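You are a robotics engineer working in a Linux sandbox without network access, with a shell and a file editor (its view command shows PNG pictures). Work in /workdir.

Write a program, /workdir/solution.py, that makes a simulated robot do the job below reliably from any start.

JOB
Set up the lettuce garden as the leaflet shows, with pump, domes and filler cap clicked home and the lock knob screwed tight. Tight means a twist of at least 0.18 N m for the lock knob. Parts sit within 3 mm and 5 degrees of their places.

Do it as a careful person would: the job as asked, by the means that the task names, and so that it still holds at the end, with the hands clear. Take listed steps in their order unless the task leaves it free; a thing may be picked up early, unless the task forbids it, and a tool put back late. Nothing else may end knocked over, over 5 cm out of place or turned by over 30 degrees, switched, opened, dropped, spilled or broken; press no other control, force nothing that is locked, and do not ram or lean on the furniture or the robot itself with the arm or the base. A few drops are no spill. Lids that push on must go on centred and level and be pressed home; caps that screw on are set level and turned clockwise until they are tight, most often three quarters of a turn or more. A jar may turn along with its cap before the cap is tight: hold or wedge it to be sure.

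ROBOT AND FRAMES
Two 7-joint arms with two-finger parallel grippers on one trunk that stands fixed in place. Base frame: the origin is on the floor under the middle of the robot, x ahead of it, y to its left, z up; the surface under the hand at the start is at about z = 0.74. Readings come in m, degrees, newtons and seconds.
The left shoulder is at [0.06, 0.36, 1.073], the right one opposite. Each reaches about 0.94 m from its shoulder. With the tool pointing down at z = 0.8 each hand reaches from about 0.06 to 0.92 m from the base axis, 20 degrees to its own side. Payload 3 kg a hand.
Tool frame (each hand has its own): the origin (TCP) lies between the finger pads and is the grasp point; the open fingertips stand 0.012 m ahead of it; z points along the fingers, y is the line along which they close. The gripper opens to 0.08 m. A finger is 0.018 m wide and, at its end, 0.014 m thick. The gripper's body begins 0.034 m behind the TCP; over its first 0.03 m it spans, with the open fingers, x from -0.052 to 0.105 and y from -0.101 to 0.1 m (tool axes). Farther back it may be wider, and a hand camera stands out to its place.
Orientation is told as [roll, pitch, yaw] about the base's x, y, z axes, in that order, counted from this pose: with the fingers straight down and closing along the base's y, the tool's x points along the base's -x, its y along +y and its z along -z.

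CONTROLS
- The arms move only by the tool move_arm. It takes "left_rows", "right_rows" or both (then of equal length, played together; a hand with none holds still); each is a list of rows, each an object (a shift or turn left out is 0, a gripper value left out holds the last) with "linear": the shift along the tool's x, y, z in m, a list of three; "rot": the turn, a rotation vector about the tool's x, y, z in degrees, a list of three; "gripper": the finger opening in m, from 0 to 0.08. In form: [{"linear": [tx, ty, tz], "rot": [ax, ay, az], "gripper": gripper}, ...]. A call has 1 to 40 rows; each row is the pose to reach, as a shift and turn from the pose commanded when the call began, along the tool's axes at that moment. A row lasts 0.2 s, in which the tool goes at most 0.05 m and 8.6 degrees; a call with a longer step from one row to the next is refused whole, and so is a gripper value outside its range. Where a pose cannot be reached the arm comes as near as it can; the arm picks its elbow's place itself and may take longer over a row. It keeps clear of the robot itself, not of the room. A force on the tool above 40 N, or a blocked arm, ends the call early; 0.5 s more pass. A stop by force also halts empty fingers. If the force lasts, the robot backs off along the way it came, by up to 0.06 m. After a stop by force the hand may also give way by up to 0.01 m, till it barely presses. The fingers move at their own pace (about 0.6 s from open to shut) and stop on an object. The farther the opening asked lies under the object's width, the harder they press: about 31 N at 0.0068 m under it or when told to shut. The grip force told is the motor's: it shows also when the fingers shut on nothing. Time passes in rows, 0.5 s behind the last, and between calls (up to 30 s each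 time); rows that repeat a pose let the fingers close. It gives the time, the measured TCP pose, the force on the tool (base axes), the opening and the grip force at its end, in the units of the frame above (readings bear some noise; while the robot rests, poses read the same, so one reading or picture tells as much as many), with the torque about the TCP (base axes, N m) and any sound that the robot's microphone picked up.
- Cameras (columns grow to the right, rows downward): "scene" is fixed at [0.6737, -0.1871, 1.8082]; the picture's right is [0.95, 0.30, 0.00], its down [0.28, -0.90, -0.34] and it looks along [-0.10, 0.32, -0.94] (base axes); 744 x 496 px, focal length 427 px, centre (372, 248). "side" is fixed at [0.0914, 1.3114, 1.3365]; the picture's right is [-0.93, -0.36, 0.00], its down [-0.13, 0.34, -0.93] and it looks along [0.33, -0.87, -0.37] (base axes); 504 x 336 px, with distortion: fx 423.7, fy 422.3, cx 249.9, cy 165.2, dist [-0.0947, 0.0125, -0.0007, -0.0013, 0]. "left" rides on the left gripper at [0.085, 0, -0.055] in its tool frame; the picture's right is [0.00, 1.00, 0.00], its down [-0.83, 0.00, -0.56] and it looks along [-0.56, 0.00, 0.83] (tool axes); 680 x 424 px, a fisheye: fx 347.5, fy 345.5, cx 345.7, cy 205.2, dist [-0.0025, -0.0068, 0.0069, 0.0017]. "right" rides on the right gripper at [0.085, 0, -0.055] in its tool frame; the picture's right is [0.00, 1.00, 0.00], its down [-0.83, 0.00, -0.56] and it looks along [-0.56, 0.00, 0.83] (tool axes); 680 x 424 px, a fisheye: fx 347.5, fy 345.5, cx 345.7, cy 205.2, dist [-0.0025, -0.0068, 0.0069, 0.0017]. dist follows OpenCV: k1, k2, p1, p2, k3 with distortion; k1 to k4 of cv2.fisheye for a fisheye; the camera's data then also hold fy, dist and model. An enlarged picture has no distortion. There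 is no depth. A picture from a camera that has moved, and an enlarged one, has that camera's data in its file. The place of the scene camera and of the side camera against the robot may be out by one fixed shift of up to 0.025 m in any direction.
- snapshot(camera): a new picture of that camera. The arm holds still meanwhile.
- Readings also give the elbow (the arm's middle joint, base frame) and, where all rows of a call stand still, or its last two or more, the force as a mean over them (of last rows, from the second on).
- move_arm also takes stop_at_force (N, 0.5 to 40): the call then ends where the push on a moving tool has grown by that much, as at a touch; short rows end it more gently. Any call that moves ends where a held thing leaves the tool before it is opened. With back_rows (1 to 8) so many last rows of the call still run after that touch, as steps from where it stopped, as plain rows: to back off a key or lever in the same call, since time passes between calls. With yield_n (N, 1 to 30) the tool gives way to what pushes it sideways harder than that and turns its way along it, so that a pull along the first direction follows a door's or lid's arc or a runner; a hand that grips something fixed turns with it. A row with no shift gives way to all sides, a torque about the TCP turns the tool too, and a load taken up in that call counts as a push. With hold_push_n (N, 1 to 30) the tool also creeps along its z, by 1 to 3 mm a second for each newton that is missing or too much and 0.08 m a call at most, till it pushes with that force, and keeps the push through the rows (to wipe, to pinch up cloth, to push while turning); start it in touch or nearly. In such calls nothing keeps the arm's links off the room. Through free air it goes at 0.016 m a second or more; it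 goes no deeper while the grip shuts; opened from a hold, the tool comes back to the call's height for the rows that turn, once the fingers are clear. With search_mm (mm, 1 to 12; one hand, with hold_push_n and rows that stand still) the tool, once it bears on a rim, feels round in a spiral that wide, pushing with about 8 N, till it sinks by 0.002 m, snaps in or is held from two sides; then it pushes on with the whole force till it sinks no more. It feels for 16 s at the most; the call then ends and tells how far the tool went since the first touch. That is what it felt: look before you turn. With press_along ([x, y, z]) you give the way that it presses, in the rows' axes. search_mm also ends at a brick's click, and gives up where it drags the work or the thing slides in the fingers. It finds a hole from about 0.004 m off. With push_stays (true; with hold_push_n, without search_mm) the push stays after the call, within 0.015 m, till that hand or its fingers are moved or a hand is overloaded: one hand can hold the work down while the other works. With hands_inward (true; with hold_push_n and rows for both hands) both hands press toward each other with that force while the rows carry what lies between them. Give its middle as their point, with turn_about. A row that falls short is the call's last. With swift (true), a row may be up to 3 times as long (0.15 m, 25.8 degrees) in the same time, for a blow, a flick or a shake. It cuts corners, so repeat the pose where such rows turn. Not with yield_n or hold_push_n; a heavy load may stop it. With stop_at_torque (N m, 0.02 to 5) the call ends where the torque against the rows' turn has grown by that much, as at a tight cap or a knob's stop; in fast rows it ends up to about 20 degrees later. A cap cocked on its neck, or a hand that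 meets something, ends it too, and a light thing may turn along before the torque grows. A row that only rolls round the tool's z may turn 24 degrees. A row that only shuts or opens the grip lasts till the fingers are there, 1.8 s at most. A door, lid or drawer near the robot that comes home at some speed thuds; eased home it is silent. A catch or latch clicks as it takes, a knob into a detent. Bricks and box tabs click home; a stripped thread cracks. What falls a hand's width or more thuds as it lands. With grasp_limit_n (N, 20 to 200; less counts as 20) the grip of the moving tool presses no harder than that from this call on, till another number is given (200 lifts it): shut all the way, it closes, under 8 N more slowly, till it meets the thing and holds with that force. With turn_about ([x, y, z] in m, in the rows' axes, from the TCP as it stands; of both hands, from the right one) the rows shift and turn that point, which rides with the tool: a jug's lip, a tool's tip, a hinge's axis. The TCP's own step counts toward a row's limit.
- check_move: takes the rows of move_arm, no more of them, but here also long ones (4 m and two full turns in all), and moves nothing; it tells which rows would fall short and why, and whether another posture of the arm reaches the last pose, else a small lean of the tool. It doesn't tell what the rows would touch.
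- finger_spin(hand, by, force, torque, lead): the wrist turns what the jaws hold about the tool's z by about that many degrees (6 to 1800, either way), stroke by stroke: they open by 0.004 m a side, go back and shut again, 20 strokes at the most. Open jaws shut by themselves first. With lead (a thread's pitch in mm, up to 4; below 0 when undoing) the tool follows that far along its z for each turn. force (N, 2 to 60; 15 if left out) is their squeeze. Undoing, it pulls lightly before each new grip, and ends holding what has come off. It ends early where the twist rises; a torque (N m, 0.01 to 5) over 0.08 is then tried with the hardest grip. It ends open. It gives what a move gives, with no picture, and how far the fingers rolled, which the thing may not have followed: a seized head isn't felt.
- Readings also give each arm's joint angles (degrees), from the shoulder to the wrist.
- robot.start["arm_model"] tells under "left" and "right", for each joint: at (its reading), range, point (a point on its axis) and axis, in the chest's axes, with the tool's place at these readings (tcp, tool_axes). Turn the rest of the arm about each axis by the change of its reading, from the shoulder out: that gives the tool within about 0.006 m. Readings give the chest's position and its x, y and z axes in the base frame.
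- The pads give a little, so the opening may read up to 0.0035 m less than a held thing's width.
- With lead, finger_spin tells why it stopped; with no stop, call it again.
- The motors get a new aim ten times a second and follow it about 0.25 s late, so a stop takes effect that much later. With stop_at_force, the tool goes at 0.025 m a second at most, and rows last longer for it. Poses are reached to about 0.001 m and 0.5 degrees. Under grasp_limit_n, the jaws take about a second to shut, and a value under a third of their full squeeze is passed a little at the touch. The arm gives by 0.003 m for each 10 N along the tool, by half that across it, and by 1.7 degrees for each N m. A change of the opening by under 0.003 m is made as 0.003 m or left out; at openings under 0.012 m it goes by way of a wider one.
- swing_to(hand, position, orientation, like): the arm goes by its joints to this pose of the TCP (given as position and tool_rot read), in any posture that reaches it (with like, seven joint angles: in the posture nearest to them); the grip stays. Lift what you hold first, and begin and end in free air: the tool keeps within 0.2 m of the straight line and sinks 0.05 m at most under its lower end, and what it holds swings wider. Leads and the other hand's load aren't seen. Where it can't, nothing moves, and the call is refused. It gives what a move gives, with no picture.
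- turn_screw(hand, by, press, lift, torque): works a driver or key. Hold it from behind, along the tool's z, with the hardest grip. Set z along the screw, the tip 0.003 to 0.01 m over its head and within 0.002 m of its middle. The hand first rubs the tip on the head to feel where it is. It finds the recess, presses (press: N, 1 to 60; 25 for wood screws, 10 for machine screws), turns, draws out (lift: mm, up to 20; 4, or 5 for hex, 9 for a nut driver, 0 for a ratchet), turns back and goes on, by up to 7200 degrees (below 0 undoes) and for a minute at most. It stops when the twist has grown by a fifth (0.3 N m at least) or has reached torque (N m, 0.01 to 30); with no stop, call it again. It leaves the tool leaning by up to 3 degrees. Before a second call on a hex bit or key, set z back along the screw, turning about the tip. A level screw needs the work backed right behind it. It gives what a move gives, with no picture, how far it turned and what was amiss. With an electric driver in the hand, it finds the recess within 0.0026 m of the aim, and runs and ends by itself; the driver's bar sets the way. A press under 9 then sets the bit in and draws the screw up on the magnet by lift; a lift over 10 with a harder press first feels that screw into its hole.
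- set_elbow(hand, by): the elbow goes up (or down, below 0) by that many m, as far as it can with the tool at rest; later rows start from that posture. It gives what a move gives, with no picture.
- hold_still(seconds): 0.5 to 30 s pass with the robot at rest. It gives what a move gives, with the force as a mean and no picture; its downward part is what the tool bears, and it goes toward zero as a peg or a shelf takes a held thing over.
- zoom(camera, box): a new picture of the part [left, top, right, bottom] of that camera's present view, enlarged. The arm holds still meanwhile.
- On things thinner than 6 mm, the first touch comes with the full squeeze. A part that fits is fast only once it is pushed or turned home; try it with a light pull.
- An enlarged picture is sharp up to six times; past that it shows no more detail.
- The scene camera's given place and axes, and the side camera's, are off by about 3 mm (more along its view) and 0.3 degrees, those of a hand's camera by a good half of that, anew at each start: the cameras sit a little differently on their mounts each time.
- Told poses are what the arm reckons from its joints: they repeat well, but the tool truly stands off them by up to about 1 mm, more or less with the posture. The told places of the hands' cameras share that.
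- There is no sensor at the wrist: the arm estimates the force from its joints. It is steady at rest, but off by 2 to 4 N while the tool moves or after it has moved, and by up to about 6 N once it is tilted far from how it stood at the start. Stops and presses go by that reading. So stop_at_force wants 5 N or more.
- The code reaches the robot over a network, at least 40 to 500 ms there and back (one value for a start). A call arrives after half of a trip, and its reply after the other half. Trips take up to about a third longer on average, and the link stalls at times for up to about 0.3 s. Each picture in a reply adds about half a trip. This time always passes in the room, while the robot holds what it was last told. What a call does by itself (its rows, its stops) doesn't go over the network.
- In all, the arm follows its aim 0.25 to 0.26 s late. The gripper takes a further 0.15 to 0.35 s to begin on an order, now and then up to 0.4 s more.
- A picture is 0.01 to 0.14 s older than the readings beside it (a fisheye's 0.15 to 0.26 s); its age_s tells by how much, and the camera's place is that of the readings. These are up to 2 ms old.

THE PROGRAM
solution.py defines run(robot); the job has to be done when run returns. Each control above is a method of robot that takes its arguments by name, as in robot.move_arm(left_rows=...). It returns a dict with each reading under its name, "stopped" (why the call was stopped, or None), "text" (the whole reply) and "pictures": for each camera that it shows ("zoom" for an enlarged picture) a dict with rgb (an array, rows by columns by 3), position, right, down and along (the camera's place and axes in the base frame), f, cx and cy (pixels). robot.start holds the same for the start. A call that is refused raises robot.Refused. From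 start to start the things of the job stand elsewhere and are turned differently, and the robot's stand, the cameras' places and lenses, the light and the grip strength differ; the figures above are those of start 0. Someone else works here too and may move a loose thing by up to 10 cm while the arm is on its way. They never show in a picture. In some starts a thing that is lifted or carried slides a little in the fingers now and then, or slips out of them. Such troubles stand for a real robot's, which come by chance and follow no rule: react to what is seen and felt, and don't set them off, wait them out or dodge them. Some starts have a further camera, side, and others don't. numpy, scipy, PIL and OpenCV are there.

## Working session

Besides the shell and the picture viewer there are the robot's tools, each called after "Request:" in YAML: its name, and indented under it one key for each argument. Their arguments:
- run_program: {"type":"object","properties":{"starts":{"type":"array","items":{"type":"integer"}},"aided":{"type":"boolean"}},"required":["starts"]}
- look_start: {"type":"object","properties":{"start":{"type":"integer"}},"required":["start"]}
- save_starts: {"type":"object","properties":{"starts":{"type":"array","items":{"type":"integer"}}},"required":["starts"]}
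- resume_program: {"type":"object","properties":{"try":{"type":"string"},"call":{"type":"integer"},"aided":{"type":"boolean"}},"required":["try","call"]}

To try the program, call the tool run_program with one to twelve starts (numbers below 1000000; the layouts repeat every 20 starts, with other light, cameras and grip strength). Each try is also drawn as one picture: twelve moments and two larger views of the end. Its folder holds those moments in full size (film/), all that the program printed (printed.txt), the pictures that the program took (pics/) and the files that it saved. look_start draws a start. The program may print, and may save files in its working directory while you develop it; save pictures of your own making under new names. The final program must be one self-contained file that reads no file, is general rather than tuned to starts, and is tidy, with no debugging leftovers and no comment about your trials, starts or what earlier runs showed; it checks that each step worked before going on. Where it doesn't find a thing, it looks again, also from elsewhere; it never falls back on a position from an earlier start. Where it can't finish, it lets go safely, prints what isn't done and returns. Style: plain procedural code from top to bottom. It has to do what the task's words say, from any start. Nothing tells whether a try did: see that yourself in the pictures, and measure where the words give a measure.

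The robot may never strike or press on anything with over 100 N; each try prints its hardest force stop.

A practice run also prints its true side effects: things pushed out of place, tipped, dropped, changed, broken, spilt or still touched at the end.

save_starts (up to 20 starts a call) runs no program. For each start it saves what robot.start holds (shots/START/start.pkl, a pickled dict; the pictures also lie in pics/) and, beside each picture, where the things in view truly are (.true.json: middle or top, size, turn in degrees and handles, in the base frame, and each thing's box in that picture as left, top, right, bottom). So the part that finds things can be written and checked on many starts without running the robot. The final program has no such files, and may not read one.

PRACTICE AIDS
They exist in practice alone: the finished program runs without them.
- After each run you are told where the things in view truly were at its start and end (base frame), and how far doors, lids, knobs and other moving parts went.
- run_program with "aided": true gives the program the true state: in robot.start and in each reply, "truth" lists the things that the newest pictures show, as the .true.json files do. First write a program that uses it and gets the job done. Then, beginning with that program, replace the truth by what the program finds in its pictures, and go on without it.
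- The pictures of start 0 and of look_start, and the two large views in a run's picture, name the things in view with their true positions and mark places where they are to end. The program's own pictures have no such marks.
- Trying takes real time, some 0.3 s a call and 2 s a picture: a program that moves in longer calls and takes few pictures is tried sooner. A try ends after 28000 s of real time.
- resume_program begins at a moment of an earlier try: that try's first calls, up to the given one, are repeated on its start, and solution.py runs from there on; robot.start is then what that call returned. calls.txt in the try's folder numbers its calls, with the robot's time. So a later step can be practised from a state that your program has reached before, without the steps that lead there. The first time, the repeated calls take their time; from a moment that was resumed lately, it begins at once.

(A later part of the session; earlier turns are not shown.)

View /tmp/sheet0.png

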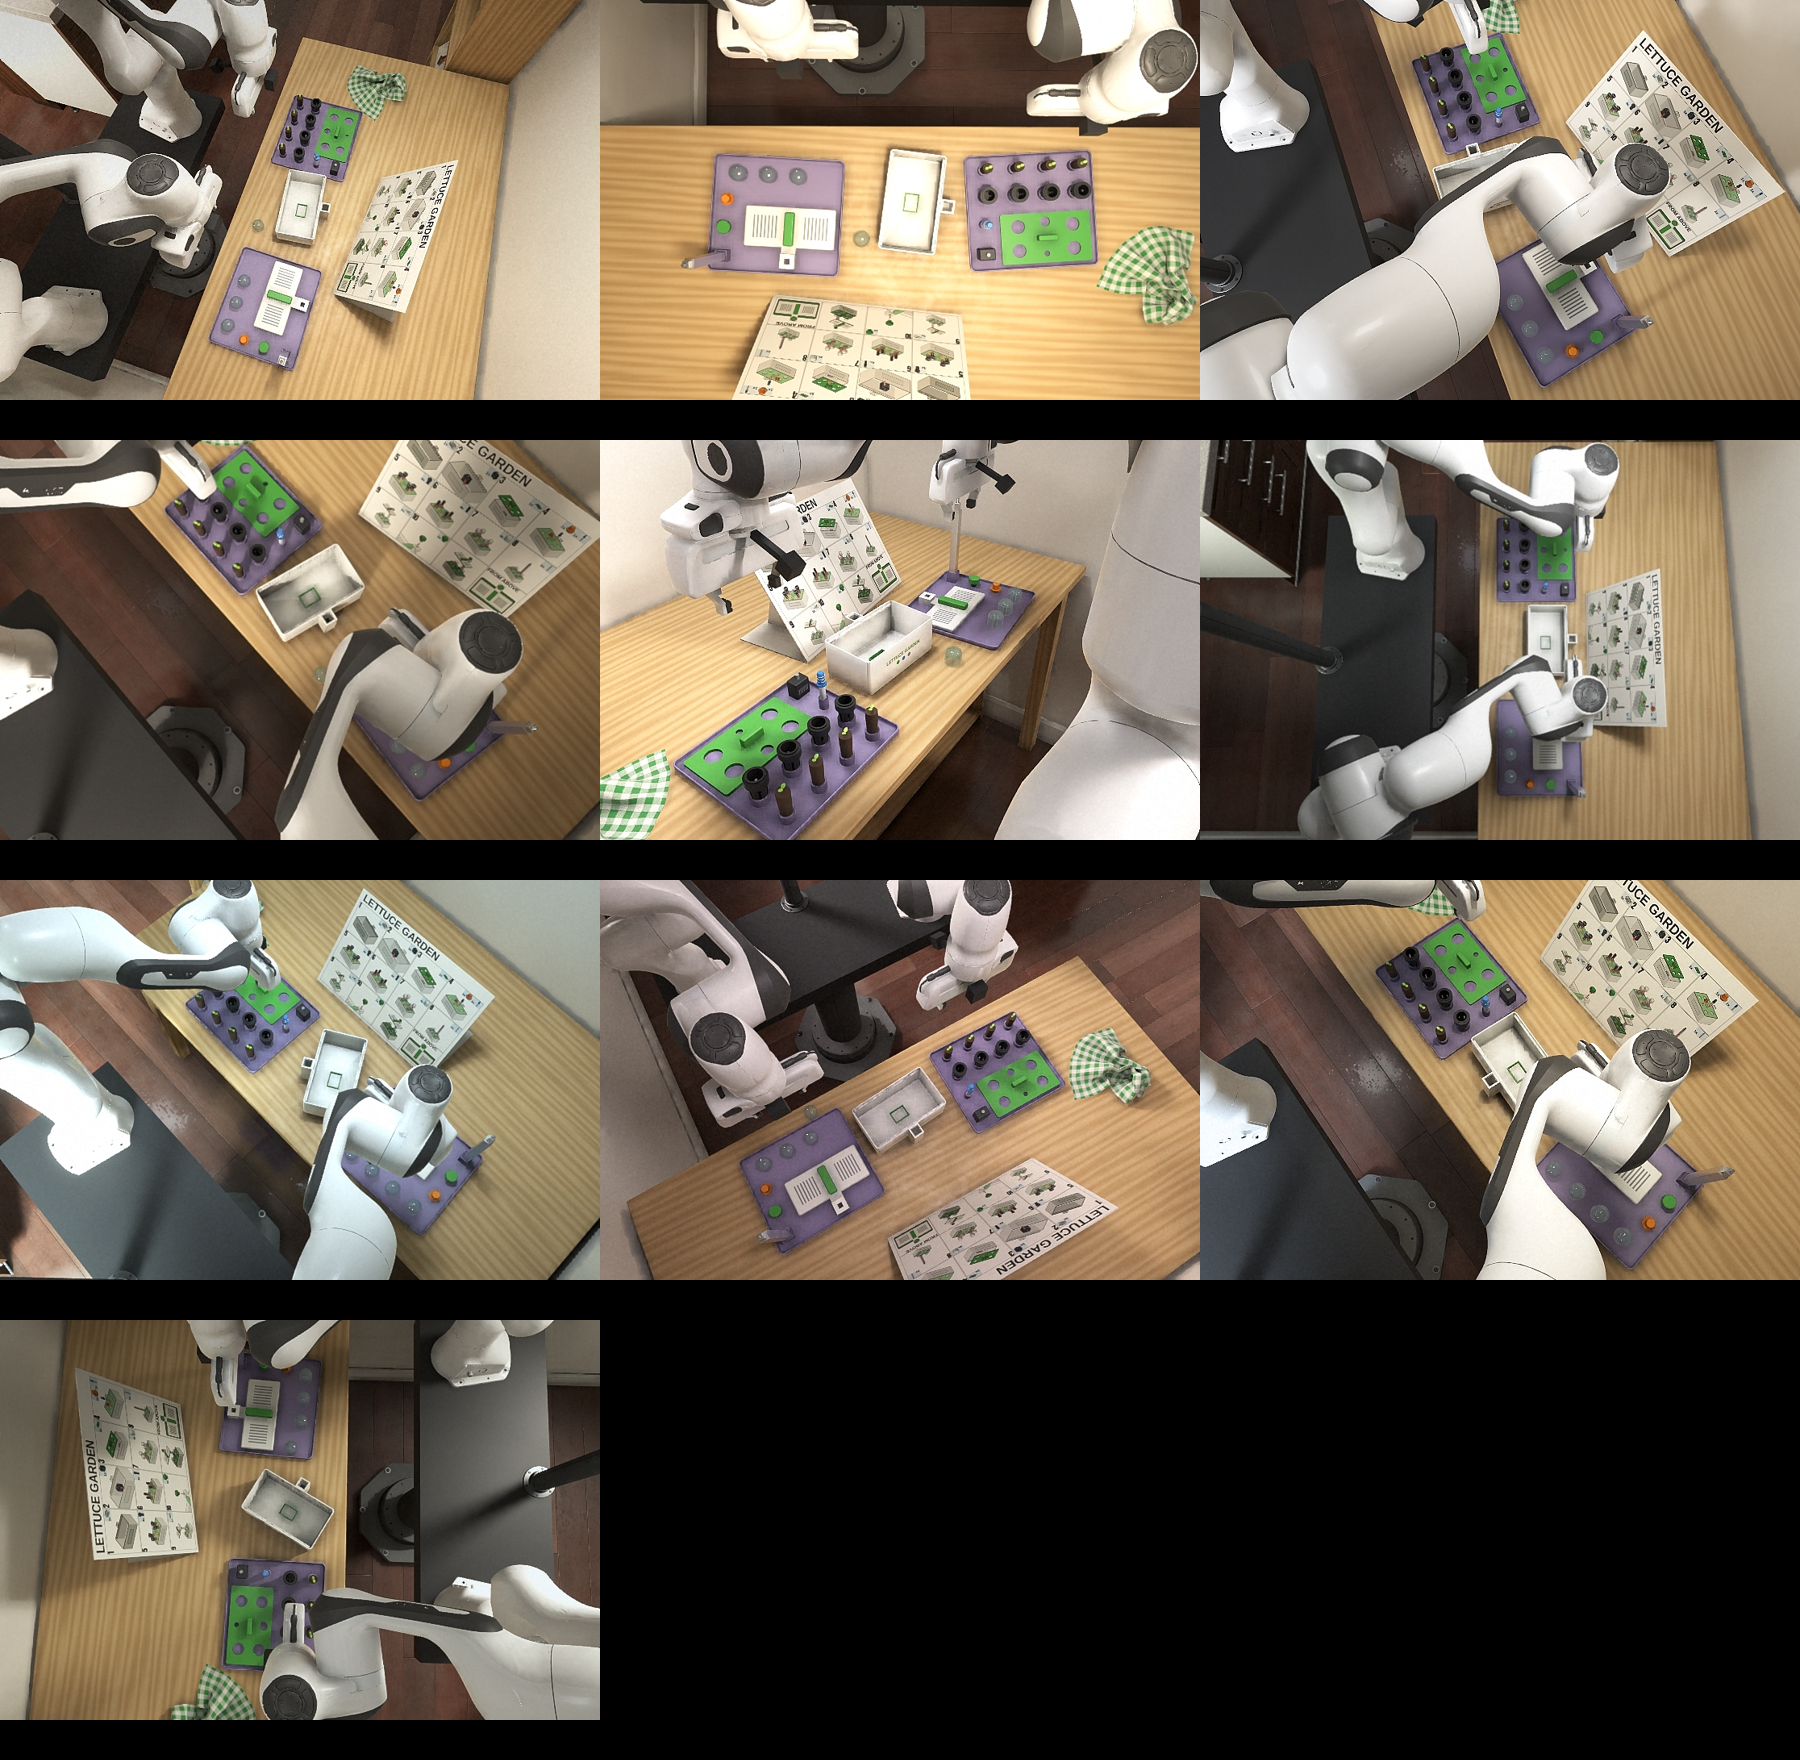

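View /tmp/sheet1.png

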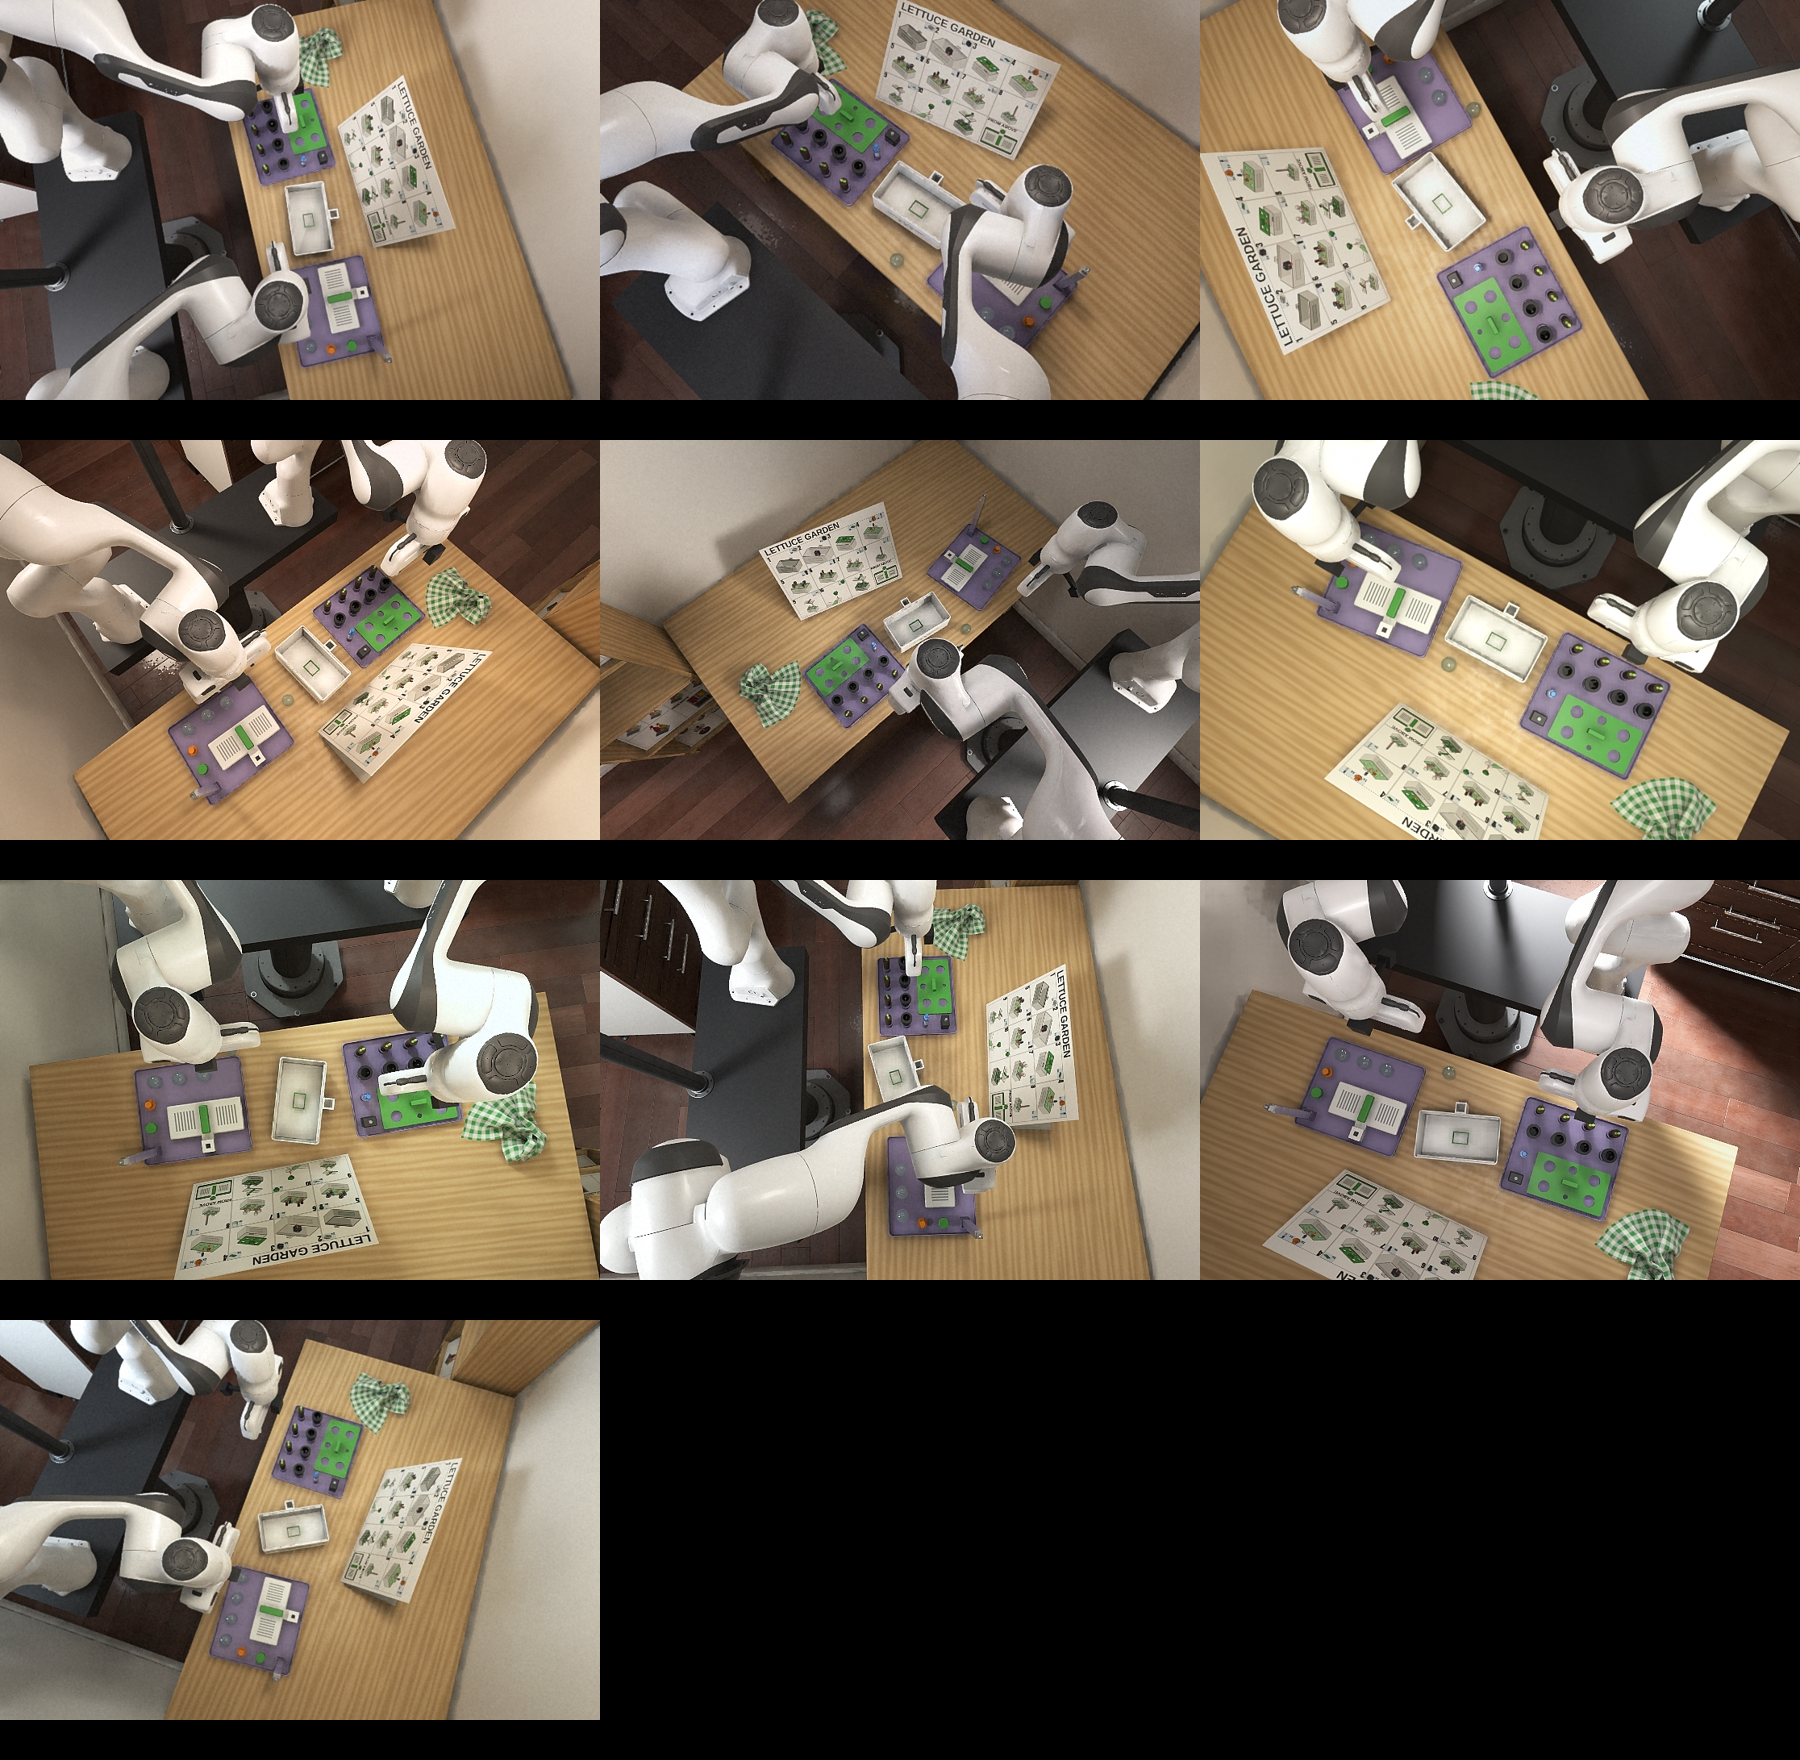

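```bash
cd /workdir; python3 -c "
import json,glob
for s in range(20):
    th={}
    for f in glob.glob(f'shots/{s}/pics/*.true.json'):
        for t in json.load(open(f))['things']:
            th[(t['name'],tuple(t['centre']))]=t
    print('---',s)
    out=[]
    for k in sorted(th):
        t=th[k]
        if t['name'] in('seed plug','grow basket') and s>0: continue
        out.append(f\"{t['name'].split()[-1]} {t['centre']} {t['yaw']}\"+(f\" {t['size']} {t['foot_top_z']}\" if s==0 or t['name'] not in ('garden base','grow deck','water gauge','lamp post','lamp hood','water pump','grow dome') else ''))
    print('; '.join(out))
"
```

```text
--- 0
base [0.588, 0.155, 0.782] -84.0 [0.21, 0.148, 0.085] [0.74, 0.825]; basket [0.512, 0.333, 0.771] -90.0 [0.038, 0.036, 0.055] [0.744, 0.799]; basket [0.512, 0.401, 0.771] -90.0 [0.038, 0.036, 0.055] [0.744, 0.799]; basket [0.512, 0.469, 0.771] -90.0 [0.038, 0.036, 0.055] [0.744, 0.799]; basket [0.512, 0.537, 0.771] -90.0 [0.038, 0.036, 0.055] [0.744, 0.799]; deck [0.612, 0.465, 0.757] -90.0 [0.203, 0.113, 0.026] [0.744, 0.77]; dome [0.457, 0.064, 0.758] -30.0 [0.036, 0.035, 0.036] [0.74, 0.776]; dome [0.475, -0.112, 0.762] -91.0 [0.036, 0.035, 0.036] [0.744, 0.78]; hood [0.611, -0.126, 0.757] -91.0 [0.2, 0.135, 0.027] [0.744, 0.771]; post [0.655, -0.269, 0.859] -91.0 [0.018, 0.018, 0.231] [0.744, 0.975]; plug [0.453, 0.333, 0.774] -90.0 [0.022, 0.022, 0.06] [0.744, 0.804]; plug [0.453, 0.401, 0.774] -90.0 [0.022, 0.022, 0.06] [0.744, 0.804]; plug [0.453, 0.469, 0.774] -90.0 [0.022, 0.022, 0.06] [0.744, 0.804]; plug [0.453, 0.537, 0.774] -90.0 [0.022, 0.022, 0.06] [0.744, 0.804]; gauge [0.575, 0.325, 0.785] -90.0 [0.019, 0.019, 0.083] [0.744, 0.827]; pump [0.64, 0.325, 0.768] -90.0 [0.036, 0.026, 0.048] [0.744, 0.792]
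--- 1
base [0.641, 0.155, 0.782] -7.0; deck [0.717, 0.445, 0.757] -87.0; dome [0.581, -0.109, 0.762] -93.0; dome [0.719, 0.031, 0.758] -104.0; hood [0.717, -0.129, 0.757] -93.0; post [0.755, -0.273, 0.859] -93.0; gauge [0.688, 0.303, 0.785] -87.0; pump [0.753, 0.307, 0.768] -87.0
--- 2
base [0.48, -0.009, 0.782] -3.0; deck [0.612, 0.265, 0.757] -90.0; dome [0.411, -0.133, 0.758] 44.0; dome [0.449, -0.308, 0.762] -81.0; hood [0.585, -0.299, 0.757] -81.0; post [0.653, -0.432, 0.859] -81.0; gauge [0.575, 0.125, 0.785] -90.0; pump [0.64, 0.125, 0.768] -90.0
--- 3
base [0.634, 0.02, 0.782] 169.0; deck [0.712, 0.315, 0.757] -90.0; dome [0.535, -0.117, 0.758] -31.0; dome [0.563, -0.277, 0.762] -95.0; hood [0.697, -0.302, 0.757] -95.0; post [0.73, -0.447, 0.859] -95.0; gauge [0.675, 0.175, 0.785] -90.0; pump [0.74, 0.175, 0.768] -90.0
--- 4
base [0.59, -0.006, 0.782] -93.0; deck [0.612, 0.315, 0.757] -90.0; dome [0.44, -0.274, 0.762] -85.0; dome [0.449, -0.092, 0.758] 159.0; hood [0.577, -0.273, 0.757] -85.0; post [0.637, -0.41, 0.859] -85.0; gauge [0.575, 0.175, 0.785] -90.0; pump [0.64, 0.175, 0.768] -90.0
--- 5
base [0.541, 0.055, 0.782] -90.0; deck [0.562, 0.365, 0.757] -90.0; dome [0.411, -0.036, 0.758] -13.0; dome [0.414, -0.225, 0.762] -90.0; hood [0.55, -0.237, 0.757] -90.0; post [0.597, -0.379, 0.859] -90.0; gauge [0.525, 0.225, 0.785] -90.0; pump [0.59, 0.225, 0.768] -90.0
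--- 6
base [0.559, 0.04, 0.782] 31.0; deck [0.612, 0.365, 0.757] -90.0; dome [0.458, -0.143, 0.762] -86.0; dome [0.463, -0.209, 0.762] -86.0; hood [0.6, -0.211, 0.757] -86.0; post [0.656, -0.35, 0.859] -86.0; gauge [0.575, 0.225, 0.785] -90.0; pump [0.64, 0.225, 0.768] -90.0
--- 7
base [0.636, -0.069, 0.782] -86.0; deck [0.712, 0.254, 0.757] -92.0; dome [0.501, -0.27, 0.758] 105.0; dome [0.562, -0.301, 0.762] -90.0; hood [0.699, -0.313, 0.757] -90.0; post [0.745, -0.455, 0.859] -90.0; gauge [0.67, 0.115, 0.785] -92.0; pump [0.735, 0.113, 0.768] -92.0
--- 8
base [0.589, 0.05, 0.782] 86.0; deck [0.671, 0.353, 0.757] -90.0; dome [0.528, -0.174, 0.762] -82.0; dome [0.538, -0.24, 0.762] -82.0; hood [0.674, -0.231, 0.757] -82.0; post [0.741, -0.365, 0.859] -82.0; gauge [0.634, 0.213, 0.785] -90.0; pump [0.699, 0.213, 0.768] -90.0
--- 9
base [0.517, 0.092, 0.782] 150.0; deck [0.616, 0.408, 0.757] -92.0; dome [0.497, -0.148, 0.762] -94.0; dome [0.523, -0.073, 0.762] -49.0; hood [0.633, -0.17, 0.757] -94.0; post [0.669, -0.315, 0.859] -94.0; gauge [0.575, 0.269, 0.785] -92.0; pump [0.64, 0.267, 0.768] -92.0
--- 10
base [0.662, -0.021, 0.782] -95.0; deck [0.708, 0.307, 0.757] -88.0; dome [0.539, -0.092, 0.758] -154.0; dome [0.566, -0.258, 0.762] -92.0; hood [0.702, -0.274, 0.757] -92.0; post [0.745, -0.417, 0.859] -92.0; gauge [0.677, 0.165, 0.785] -88.0; pump [0.742, 0.168, 0.768] -88.0
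--- 11
base [0.513, 0.084, 0.782] -83.0; deck [0.565, 0.404, 0.757] -87.0; dome [0.359, 0.032, 0.758] 107.0; dome [0.407, -0.154, 0.762] -91.0; hood [0.543, -0.168, 0.757] -91.0; post [0.587, -0.311, 0.859] -91.0; gauge [0.535, 0.262, 0.785] -87.0; pump [0.6, 0.265, 0.768] -87.0
--- 12
base [0.695, 0.098, 0.782] -80.0; deck [0.712, 0.415, 0.757] -90.0; dome [0.5, -0.075, 0.758] 160.0; dome [0.563, -0.142, 0.762] -88.0; hood [0.699, -0.15, 0.757] -88.0; post [0.751, -0.29, 0.859] -88.0; gauge [0.675, 0.275, 0.785] -90.0; pump [0.74, 0.275, 0.768] -90.0
--- 13
base [0.57, 0.023, 0.782] 3.0; deck [0.613, 0.307, 0.757] -91.0; dome [0.49, -0.261, 0.762] -94.0; dome [0.603, -0.114, 0.758] -65.0; hood [0.625, -0.281, 0.757] -94.0; post [0.663, -0.426, 0.859] -94.0; gauge [0.575, 0.168, 0.785] -91.0; pump [0.64, 0.167, 0.768] -91.0
--- 14
base [0.707, 0.1, 0.782] -99.0; deck [0.762, 0.415, 0.757] -90.0; dome [0.561, -0.025, 0.758] 46.0; dome [0.633, -0.209, 0.762] -80.0; hood [0.769, -0.197, 0.757] -80.0; post [0.84, -0.329, 0.859] -80.0; gauge [0.725, 0.275, 0.785] -90.0; pump [0.79, 0.275, 0.768] -90.0
--- 15
base [0.56, 0.038, 0.782] 91.0; deck [0.652, 0.354, 0.757] -88.0; dome [0.495, -0.223, 0.762] -83.0; dome [0.68, -0.034, 0.758] 123.0; hood [0.632, -0.217, 0.757] -83.0; post [0.696, -0.352, 0.859] -83.0; gauge [0.621, 0.212, 0.785] -88.0; pump [0.686, 0.215, 0.768] -88.0
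--- 16
base [0.621, -0.044, 0.782] -14.0; deck [0.667, 0.257, 0.757] -89.0; dome [0.453, -0.22, 0.758] 54.0; dome [0.512, -0.301, 0.762] -90.0; hood [0.649, -0.313, 0.757] -90.0; post [0.695, -0.455, 0.859] -90.0; gauge [0.633, 0.116, 0.785] -89.0; pump [0.698, 0.117, 0.768] -89.0
--- 17
base [0.484, 0.002, 0.782] -76.0; deck [0.612, 0.315, 0.757] -90.0; dome [0.476, -0.292, 0.762] -91.0; dome [0.646, -0.103, 0.758] -85.0; hood [0.612, -0.306, 0.757] -91.0; post [0.658, -0.448, 0.859] -91.0; gauge [0.575, 0.175, 0.785] -90.0; pump [0.64, 0.175, 0.768] -90.0
--- 18
base [0.566, 0.137, 0.782] 103.0; deck [0.602, 0.453, 0.757] -89.0; dome [0.422, 0.052, 0.758] -86.0; dome [0.469, -0.113, 0.762] -90.0; hood [0.605, -0.126, 0.757] -90.0; post [0.65, -0.269, 0.859] -90.0; gauge [0.566, 0.312, 0.785] -89.0; pump [0.631, 0.313, 0.768] -89.0
--- 19
base [0.703, -0.006, 0.782] 27.0; deck [0.762, 0.315, 0.757] -90.0; dome [0.602, -0.216, 0.762] -86.0; dome [0.607, -0.282, 0.762] -86.0; hood [0.744, -0.283, 0.757] -86.0; post [0.801, -0.421, 0.859] -86.0; gauge [0.725, 0.175, 0.785] -90.0; pump [0.79, 0.175, 0.768] -90.0
```

```bash
cd /workdir; cat > solution.py <<'EOF'
import numpy as np, pickle
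from PIL import Image
def run(robot):
    r = robot.zoom(camera="scene", box=[430,0,744,210])
    print(r["text"])
    for k,v in r["pictures"].items():
        print(k,{a:(b.shape if a=='rgb' else b) for a,b in v.items()})
    r = robot.zoom(camera="scene", box=[430,0,590,110])
    r = robot.zoom(camera="scene", box=[540,40,700,150])
    r = robot.zoom(camera="scene", box=[520,110,680,220])
    r = robot.snapshot(camera="left")
    print(r["text"])
    r = robot.hold_still(seconds=0.5)
    print(r["text"])
    print([k for k in r])
    print(robot.start.get("truth"))
EOF
```

```text
(no output)
```

Request:
run_program:
  starts: [3]
  aided: true

```text
start 3: the program ran to its end; ended at 2 s after 6 calls; force stops 0; side effects: none; picture: runs/002_start3/film.png
truly, at the start (base frame, m): garden base middle [0.634, 0.02, 0.782], turned 169.0 degrees; grow deck middle [0.712, 0.315, 0.757], turned -90.0 degrees; water gauge middle [0.675, 0.175, 0.785], turned -90.0 degrees; grow basket middle [0.612, 0.387, 0.771], turned -90.0 degrees; seed plug middle [0.553, 0.387, 0.774], turned -90.0 degrees; grow basket middle [0.612, 0.319, 0.771], turned -90.0 degrees; seed plug middle [0.553, 0.319, 0.774], turned -90.0 degrees; grow basket middle [0.612, 0.251, 0.771], turned -90.0 degrees; seed plug middle [0.553, 0.251, 0.774], turned -90.0 degrees; grow basket middle [0.612, 0.183, 0.771], turned -90.0 degrees; seed plug middle [0.553, 0.183, 0.774], turned -90.0 degrees; lamp post middle [0.73, -0.447, 0.859], turned -95.0 degrees; lamp hood middle [0.697, -0.302, 0.757], turned -95.0 degrees; water pump middle [0.74, 0.175, 0.768], turned -90.0 degrees; grow dome middle [0.535, -0.117, 0.758], turned -31.0 degrees; grow dome middle [0.563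, -0.277, 0.762], turned -95.0 degrees
truly, at the end (base frame, m): garden base middle [0.634, 0.02, 0.782], turned 169.0 degrees; grow deck middle [0.712, 0.315, 0.757], turned -90.0 degrees; water gauge middle [0.675, 0.175, 0.785], turned -90.0 degrees; grow basket middle [0.612, 0.387, 0.771], turned -90.0 degrees; seed plug middle [0.553, 0.387, 0.774], turned -90.0 degrees; grow basket middle [0.612, 0.319, 0.771], turned -90.0 degrees; seed plug middle [0.553, 0.319, 0.774], turned -90.0 degrees; grow basket middle [0.612, 0.251, 0.771], turned -90.0 degrees; seed plug middle [0.553, 0.251, 0.774], turned -90.0 degrees; grow basket middle [0.612, 0.183, 0.771], turned -90.0 degrees; seed plug middle [0.553, 0.183, 0.774], turned -90.0 degrees; lamp post middle [0.73, -0.447, 0.859], turned -95.0 degrees; lamp hood middle [0.697, -0.302, 0.757], turned -95.0 degrees; water pump middle [0.74, 0.175, 0.768], turned -90.0 degrees; grow dome middle [0.535, -0.117, 0.758], turned -31.0 degrees; grow dome middle [0.563, -0.277, 0.762], turned -95.0 degrees
 'right_position', 'right_tool_rot', 'right_wrist_force', 'right_mean force', 'right_moment', 'right_grip_width', 'right_grip_force', 'right_joint angles', 'right_elbow', 'chest position', 'chest axes', 'truth', 'pictures']
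[{'name': 'garden base', 'centre': [0.634, 0.02, 0.782], 'size': [0.21, 0.148, 0.085], 'yaw': 169.0, 'tilt': 0, 'foot_top_z': [0.74, 0.825]}, {'name': 'grow deck', 'centre': [0.712, 0.315, 0.757], 'size': [0.203, 0.113, 0.026], 'yaw': -90.0, 'tilt': 0, 'foot_top_z': [0.744, 0.77]}, {'name': 'water gauge', 'centre': [0.675, 0.175, 0.785], 'size': [0.019, 0.019, 0.083], 'yaw': -90.0, 'tilt': 0, 'foot_top_z': [0.744, 0.827]}, {'name': 'grow basket', 'centre': [0.612, 0.387, 0.771], 'size': [0.038, 0.036, 0.055], 'yaw': -90.0, 'tilt': 0, 'foot_top_z': [0.744, 0.799]}, {'name': 'seed plug', 'centre': [0.553, 0.387, 0.774], 'size': [0.022, 0.022, 0.06], 'yaw': -90.0, 'tilt': 0, 'foot_top_z': [0.744, 0.804]}, {'name': 'grow basket', 'centre': [0.612, 0.319, 0.771], 'size': [0.038, 0.036, 0.055], 'yaw': -90.0, 'tilt': 0, 'foot_top_z': [0.744, 0.799]}, {'name': 'seed plug', 'centre': [0.553, 0.319, 0.774], 'size': [0.022, 0.022, 0.06], 'yaw': -90.0, 'tilt': 0, 'foot_top_z': [0.744, 0.804]}, {'name': 'grow basket', 'centre': [0.612, 0.251, 0.771], 'size': [0.038, 0.036, 0.055], 'yaw': -90.0, 'tilt': 0, 'foot_top_z': [0.744, 0.799]}, {'name': 'seed plug', 'centre': [0.553, 0.251, 0.774], 'size': [0.022, 0.022, 0.06], 'yaw': -90.0, 'tilt': 0, 'foot_top_z': [0.744, 0.804]}, {'name': 'grow basket', 'centre': [0.612, 0.183, 0.771], 'size': [0.038, 0.036, 0.055], 'yaw': -90.0, 'tilt': 0, 'foot_top_z': [0.744, 0.799]}, {'name': 'seed plug', 'centre': [0.553, 0.183, 0.774], 'size': [0.022, 0.022, 0.06], 'yaw': -90.0, 'tilt': 0, 'foot_top_z': [0.744, 0.804]}, {'name': 'lamp post', 'centre': [0.73, -0.447, 0.859], 'size': [0.018, 0.018, 0.231], 'yaw': -95.0, 'tilt': 0, 'foot_top_z': [0.744, 0.975]}, {'name': 'lamp hood', 'centre': [0.697, -0.302, 0.757], 'size': [0.2, 0.135, 0.027], 'yaw':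 -95.0, 'tilt': 0, 'foot_top_z': [0.744, 0.771]}, {'name': 'water pump', 'centre': [0.74, 0.175, 0.768], 'size': [0.036, 0.026, 0.048], 'yaw': -90.0, 'tilt': 0, 'foot_top_z': [0.744, 0.792]}, {'name': 'grow dome', 'centre': [0.535, -0.117, 0.758], 'size': [0.036, 0.035, 0.036], 'yaw': -31.0, 'tilt': 0, 'foot_top_z': [0.74, 0.776]}, {'name': 'grow dome', 'centre': [0.563, -0.277, 0.762], 'size': [0.036, 0.035, 0.036], 'yaw': -95.0, 'tilt': 0, 'foot_top_z': [0.744, 0.78]}]
```

```bash
cd /workdir; ls -R runs; cat runs/002_start3/printed.txt | cut -c1-300; cat runs/002_start3/calls.txt
```

```text
runs:
002_start3

runs/002_start3:
calls.txt
film
film.png
pics
printed.txt
solution.py

runs/002_start3/film:
00_0s.png
01_0s.png
02_0s.png
03_0s.png
04_0s.png
05_0s.png
06_2s.png
07_2s.png
08_2s.png
09_2s.png
10_2s.png
11_2s.png

runs/002_start3/pics:
000_left.json
000_left.png
000_right.json
000_right.png
000_scene.json
000_scene.png
000_side.json
000_side.png
001_zoom.json
001_zoom.png
002_zoom.json
002_zoom.png
003_zoom.json
003_zoom.png
004_zoom.json
004_zoom.png
005_left.json
005_left.png
2.36 times; it has an f, cx and cy of its own
zoom {'position': array([ 0.4291, -0.1651,  1.8178]), 'right': array([ 0.743 , -0.6693,  0.    ]), 'down': array([-0.6595, -0.7321, -0.1708]), 'along': array([ 0.1143,  0.1269, -0.9853]), 'f': 1406.6, 'cx': -134.6, 'cy': 585.8, 'age_s': 0.096, 'rgb': (496, 744, 3)}
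taken
time_s: 1.9
left_position: [0.569, 0.316, 1.0378]
left_tool_rot: [-0.1, -0.1, 0.1]
left_wrist_force: [0.0, 0.2, -0.1]
left_mean force: [0.02, 0.18, -0.12]
left_moment: [0.01, 0.02, 0.01]
left_grip_width: 0.08
left_grip_force: 0.0
left_joint angles: [2.6, -4.2, 2.2, 128.6, 0.3, 55.5, 4.8]
left_elbow: [0.1188, 0.3541, 1.3939]
right_position: [0.6327, -0.2348, 1.0538]
right_tool_rot: [0.0, 0.0, 0.0]
right_wrist_force: [0.1, 0.1, 0.0]
right_mean force: [-0.01, 0.02, 0.0]
right_moment: [-0.01, 0.02, 0.0]
right_grip_width: 0.08
right_grip_force: 0.1
right_joint angles: [7.8, 7.4, 4.7, 111.7, -0.7, 60.8, 12.7]
right_elbow: [0.1801, -0.337, 1.3761]
chest position: [0.0001, 0.0, 1.073]
chest axes: [[1.0, 0.0, 0.0], [0.0, 1.0, 0.0], [0.0, 0.0, 1.0]]
['stopped', 'text', 'time_s', 'left_position', 'left_tool_rot', 'left_wrist_force', 'left_mean force', 'left_moment', 'left_grip_width', 'left_grip_force', 'left_joint angles', 'left_elbow', 'right_position', 'right_tool_rot', 'right_wrist_force', 'right_mean force', 'right_moment', 'right_grip_widt
[{'name': 'garden base', 'centre': [0.634, 0.02, 0.782], 'size': [0.21, 0.148, 0.085], 'yaw': 169.0, 'tilt': 0, 'foot_top_z': [0.74, 0.825]}, {'name': 'grow deck', 'centre': [0.712, 0.315, 0.757], 'size': [0.203, 0.113, 0.026], 'yaw': -90.0, 'tilt': 0, 'foot_top_z': [0.744, 0.77]}, {'name': 'water g
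1 0.1 s zoom
2 0.3 s zoom
3 0.4 s zoom
4 0.6 s zoom
5 0.7 s snapshot
6 1.9 s hold_still
```

Request:
look_start:
  start: 4

```text
time_s: 0.0
left_position: [0.5851, 0.2803, 1.0361]
left_tool_rot: [0.0, 0.0, 0.0]
left_wrist_force: [0.0, 0.0, 0.0]
left_moment: [0.0, 0.0, 0.0]
left_grip_width: 0.0801
left_grip_force: 0.1
left_joint angles: [6.5, -0.6, 2.2, 124.7, 0.0, 55.9, 8.6]
left_elbow: [0.1381, 0.348, 1.39]
right_position: [0.5307, -0.2292, 1.0224]
right_tool_rot: [0.0, 0.0, 0.0]
right_wrist_force: [0.0, 0.0, 0.0]
right_moment: [0.0, 0.0, 0.0]
right_grip_width: 0.0801
right_grip_force: 0.1
right_joint angles: [9.8, -6.8, 5.6, 134.0, 0.8, 52.7, 14.9]
right_elbow: [0.1019, -0.3438, 1.3959]
chest position: [0.0, 0.0001, 1.0731]
chest axes: [[1.0, 0.0004, 0.0], [-0.0004, 1.0, 0.0], [0.0, 0.0, 1.0]]
pictures: runs/003_start4/pics/000_scene.png, runs/003_start4/pics/000_right.png, runs/003_start4/pics/000_left.png, runs/003_start4/pics/000_side.png
```

View /workdir/runs/002_start3/pics/001_zoom.png

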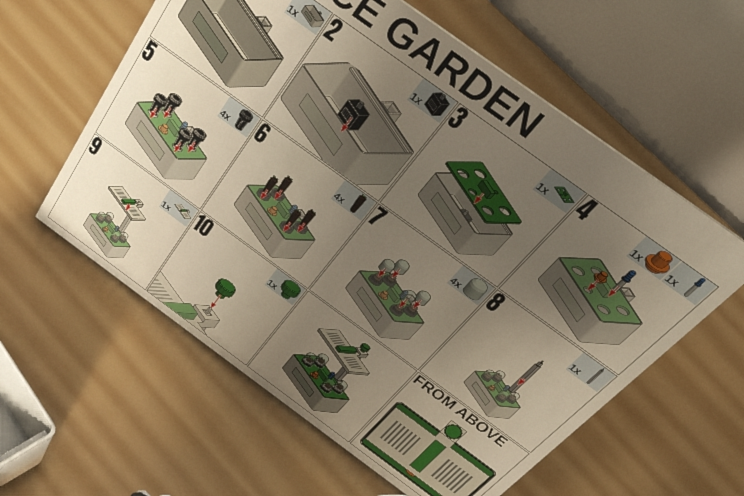

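View /workdir/runs/002_start3/film.png

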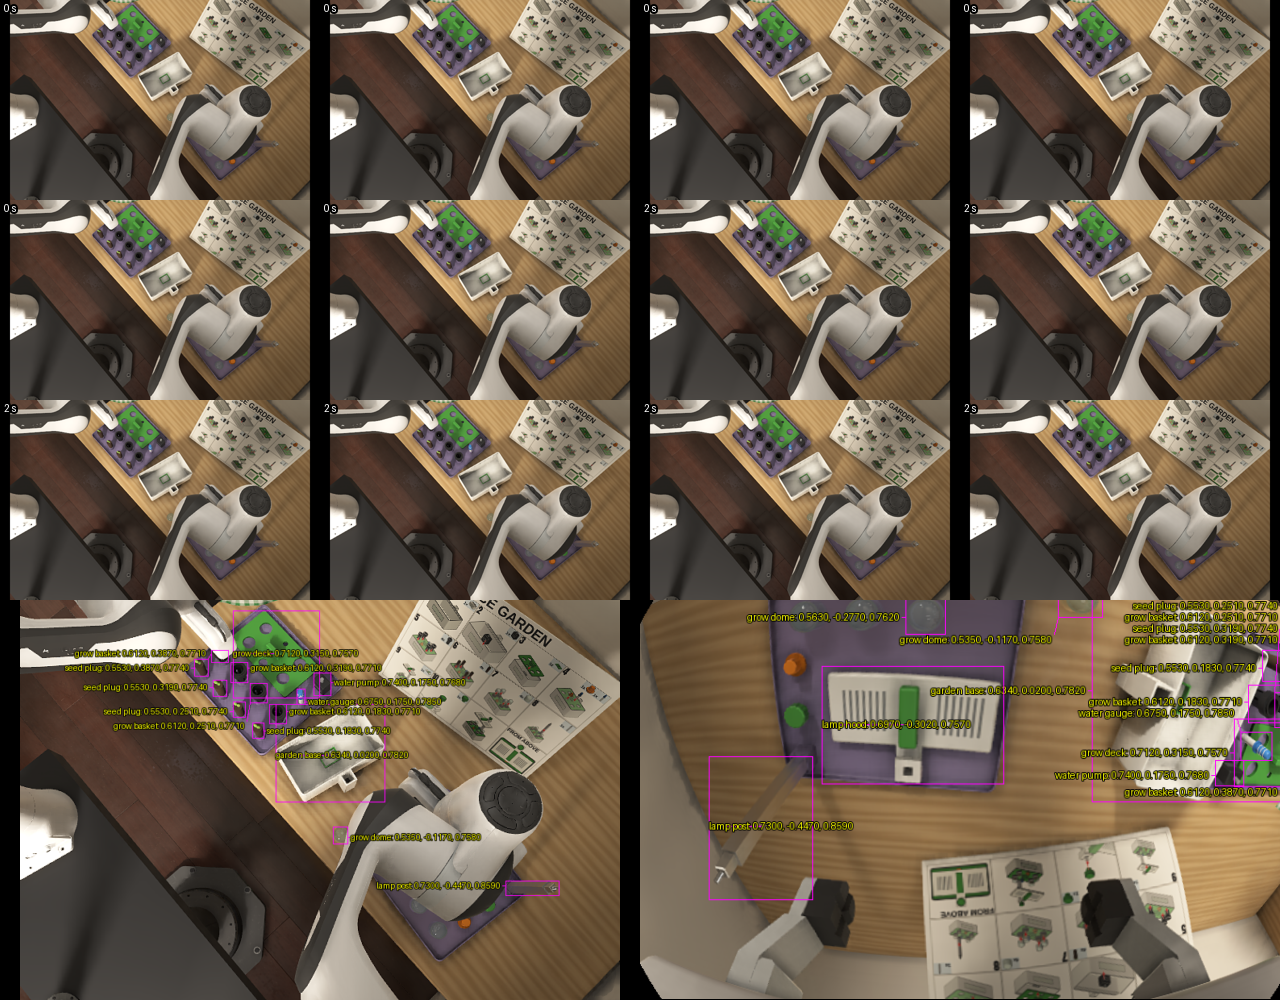

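```bash
mkdir -p /workdir/dev && cd /workdir; cat > dev/lib0.py <<'EOF'
import numpy as np, pickle, cv2
from scipy.spatial.transform import Rotation as Rot
R0=np.diag([-1.,1.,-1.])
def rot(roll=0,pitch=0,yaw=0): return Rot.from_euler('xyz',[roll,pitch,yaw],degrees=True).as_matrix()@R0
class S: pass
def init(robot):
    S.robot=robot; S.last=robot.start; S.n=0
    S.p={h:np.array(robot.start[h+'_position']) for h in('left','right')}
    S.R={h:rot(*robot.start[h+'_tool_rot']) for h in('left','right')}
def pose(h): return np.array(S.last[h+'_position']), rot(*S.last[h+'_tool_rot'])
def sync(h): S.p[h],S.R[h]=pose(h)
def brief(h,r):
    return f"t={r['time_s']} p={r[h+'_position']} rot={r[h+'_tool_rot']} F={r[h+'_wrist_force']} M={r[h+'_moment']} w={r[h+'_grip_width']} g={r[h+'_grip_force']} stop={r['stopped']} | "+" / ".join(l for l in r['text'].split('\n') if not l.startswith(('left_','right_','chest','time_s')))
def go(h,p=None,R=None,grip=None,step=0.04,n=None,hold=0,**kw):
    p0,Ra=S.p[h],S.R[h]
    p=p0 if p is None else np.array(p,float); R=Ra if R is None else R
    d=Ra.T@(p-p0); w=Rot.from_matrix(Ra.T@R).as_rotvec(degrees=True)
    if n is None: n=int(max(1,np.ceil(np.linalg.norm(d)/step),np.ceil(np.linalg.norm(w)/8)))
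    rows=[dict(linear=(d*k/n).tolist(),rot=(w*k/n).tolist()) for k in list(range(1,n+1))+[n]*hold]
    if grip is not None:
        for r in rows: r['gripper']=grip
    r=S.robot.move_arm(**{h+'_rows':rows},**kw); S.last=r
    S.p[h],S.R[h]=p,R
    if r['stopped'] or kw: sync(h)
    print('go',h,np.round(p,4),kw,'->',brief(h,r), list(r.get('pictures',{})))
    return r
def save(name,pic):
    pickle.dump(dict(pic=pic,last={k:v for k,v in S.last.items() if k!='pictures'}),open(name+'.pkl','wb'))
    cv2.imwrite(name+'.png',pic['rgb'][...,::-1])
def snap(cam,name):
    r=S.robot.snapshot(camera=cam); save(name,r['pictures'][cam]); return r['pictures'][cam]
def zoom(cam,box,name):
    r=S.robot.zoom(camera=cam,box=[int(b) for b in box]); save(name,r['pictures']['zoom']); return r['pictures']['zoom']
def fish(h,P):
    p,R=pose(h)
    q=R.T@(np.array(P)-p)-np.array([0.085,0,-0.055])
    c=np.array([q[1],q@[-0.827,0,-0.562],q@[-0.562,0,0.827]])
    r=np.hypot(c[0],c[1]); th=np.arctan2(r,c[2])
    return np.array([345.7+347.5*th*c[0]/r,205.2+345.5*th*c[1]/r])
def zoomat(h,P,k,name):
    u,v=fish(h,P); w,hh=340/k,212/k
    u=np.clip(u,w,680-w); v=np.clip(v,hh,424-hh)
    return zoom(h,[u-w,v-hh,u+w,v+hh],name)
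def T(name,i=0):
    return [t for t in S.robot.start['truth'] if t['name'].endswith(name)][i]
EOF
cat dev/lib0.py > solution.py; cat >> solution.py <<'EOF'
def run(robot):
    init(robot)
    go('right',[0.45,-0.35,1.15])
    go('left',[0.66,0.13,1.08],rot(0,-25,0))
    snap('left','leaf')
    for i,u in enumerate([130,260,390]):
        for j,v in enumerate([10,100,190]):
            zoom('left',[u,v,u+170,v+106],f'leaf{i}{j}')
EOF
```

```text
(no output)
```

Request:
run_program:
  starts: [0]

```text
start 0: the program ran to its end; ended at 6 s after 12 calls; force stops 0; side effects: none; picture: runs/004_start0/film.png
truly, at the start (base frame, m): garden base middle [0.588, 0.155, 0.782], turned -84.0 degrees; grow deck middle [0.612, 0.465, 0.757], turned -90.0 degrees; water gauge middle [0.575, 0.325, 0.785], turned -90.0 degrees; grow basket middle [0.512, 0.537, 0.771], turned -90.0 degrees; seed plug middle [0.453, 0.537, 0.774], turned -90.0 degrees; grow basket middle [0.512, 0.469, 0.771], turned -90.0 degrees; seed plug middle [0.453, 0.469, 0.774], turned -90.0 degrees; grow basket middle [0.512, 0.401, 0.771], turned -90.0 degrees; seed plug middle [0.453, 0.401, 0.774], turned -90.0 degrees; grow basket middle [0.512, 0.333, 0.771], turned -90.0 degrees; seed plug middle [0.453, 0.333, 0.774], turned -90.0 degrees; lamp post middle [0.655, -0.269, 0.859], turned -91.0 degrees; lamp hood middle [0.611, -0.126, 0.757], turned -91.0 degrees; water pump middle [0.64, 0.325, 0.768], turned -90.0 degrees; grow dome middle [0.457, 0.064, 0.758], turned -30.0 degrees; grow dome middle [0.475, -0.112, 0.762], turned -91.0 degrees
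truly, at the end (base frame, m): garden base middle [0.588, 0.155, 0.782], turned -84.0 degrees; grow deck middle [0.612, 0.465, 0.757], turned -90.0 degrees; water gauge middle [0.575, 0.325, 0.785], turned -90.0 degrees; grow basket middle [0.512, 0.537, 0.771], turned -90.0 degrees; seed plug middle [0.453, 0.537, 0.774], turned -90.0 degrees; grow basket middle [0.512, 0.469, 0.771], turned -90.0 degrees; seed plug middle [0.453, 0.469, 0.774], turned -90.0 degrees; grow basket middle [0.512, 0.401, 0.771], turned -90.0 degrees; seed plug middle [0.453, 0.401, 0.774], turned -90.0 degrees; grow basket middle [0.512, 0.333, 0.771], turned -90.0 degrees; seed plug middle [0.453, 0.333, 0.774], turned -90.0 degrees; lamp post middle [0.655, -0.269, 0.859], turned -91.0 degrees; lamp hood middle [0.611, -0.126, 0.757], turned -91.0 degrees; water pump middle [0.64, 0.325, 0.768], turned -90.0 degrees; grow dome middle [0.457, 0.064, 0.758], turned -30.0 degrees; grow dome middle [0.475, -0.112, 0.762], turned -91.0 degrees
go right [ 0.45 -0.35  1.15] {} -> t=2.2 p=[0.4498, -0.35, 1.1508] rot=[0.2, 0.0, 0.1] F=[1.6, 1.0, -0.9] M=[-0.25, 0.18, 0.06] w=0.0801 g=0.0 stop=None | right joints allow a turn about the tool's z of: [120.0, -270.0] []
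go left [0.66 0.13 1.08] {} -> t=4.5 p=[0.6593, 0.1296, 1.0799] rot=[0.0, -24.6, -0.1] F=[0.1, -1.3, -2.9] M=[0.17, -0.24, 0.07] w=0.0801 g=0.0 stop=None | left joints allow a turn about the tool's z of: [250.0, -80.0] []
```

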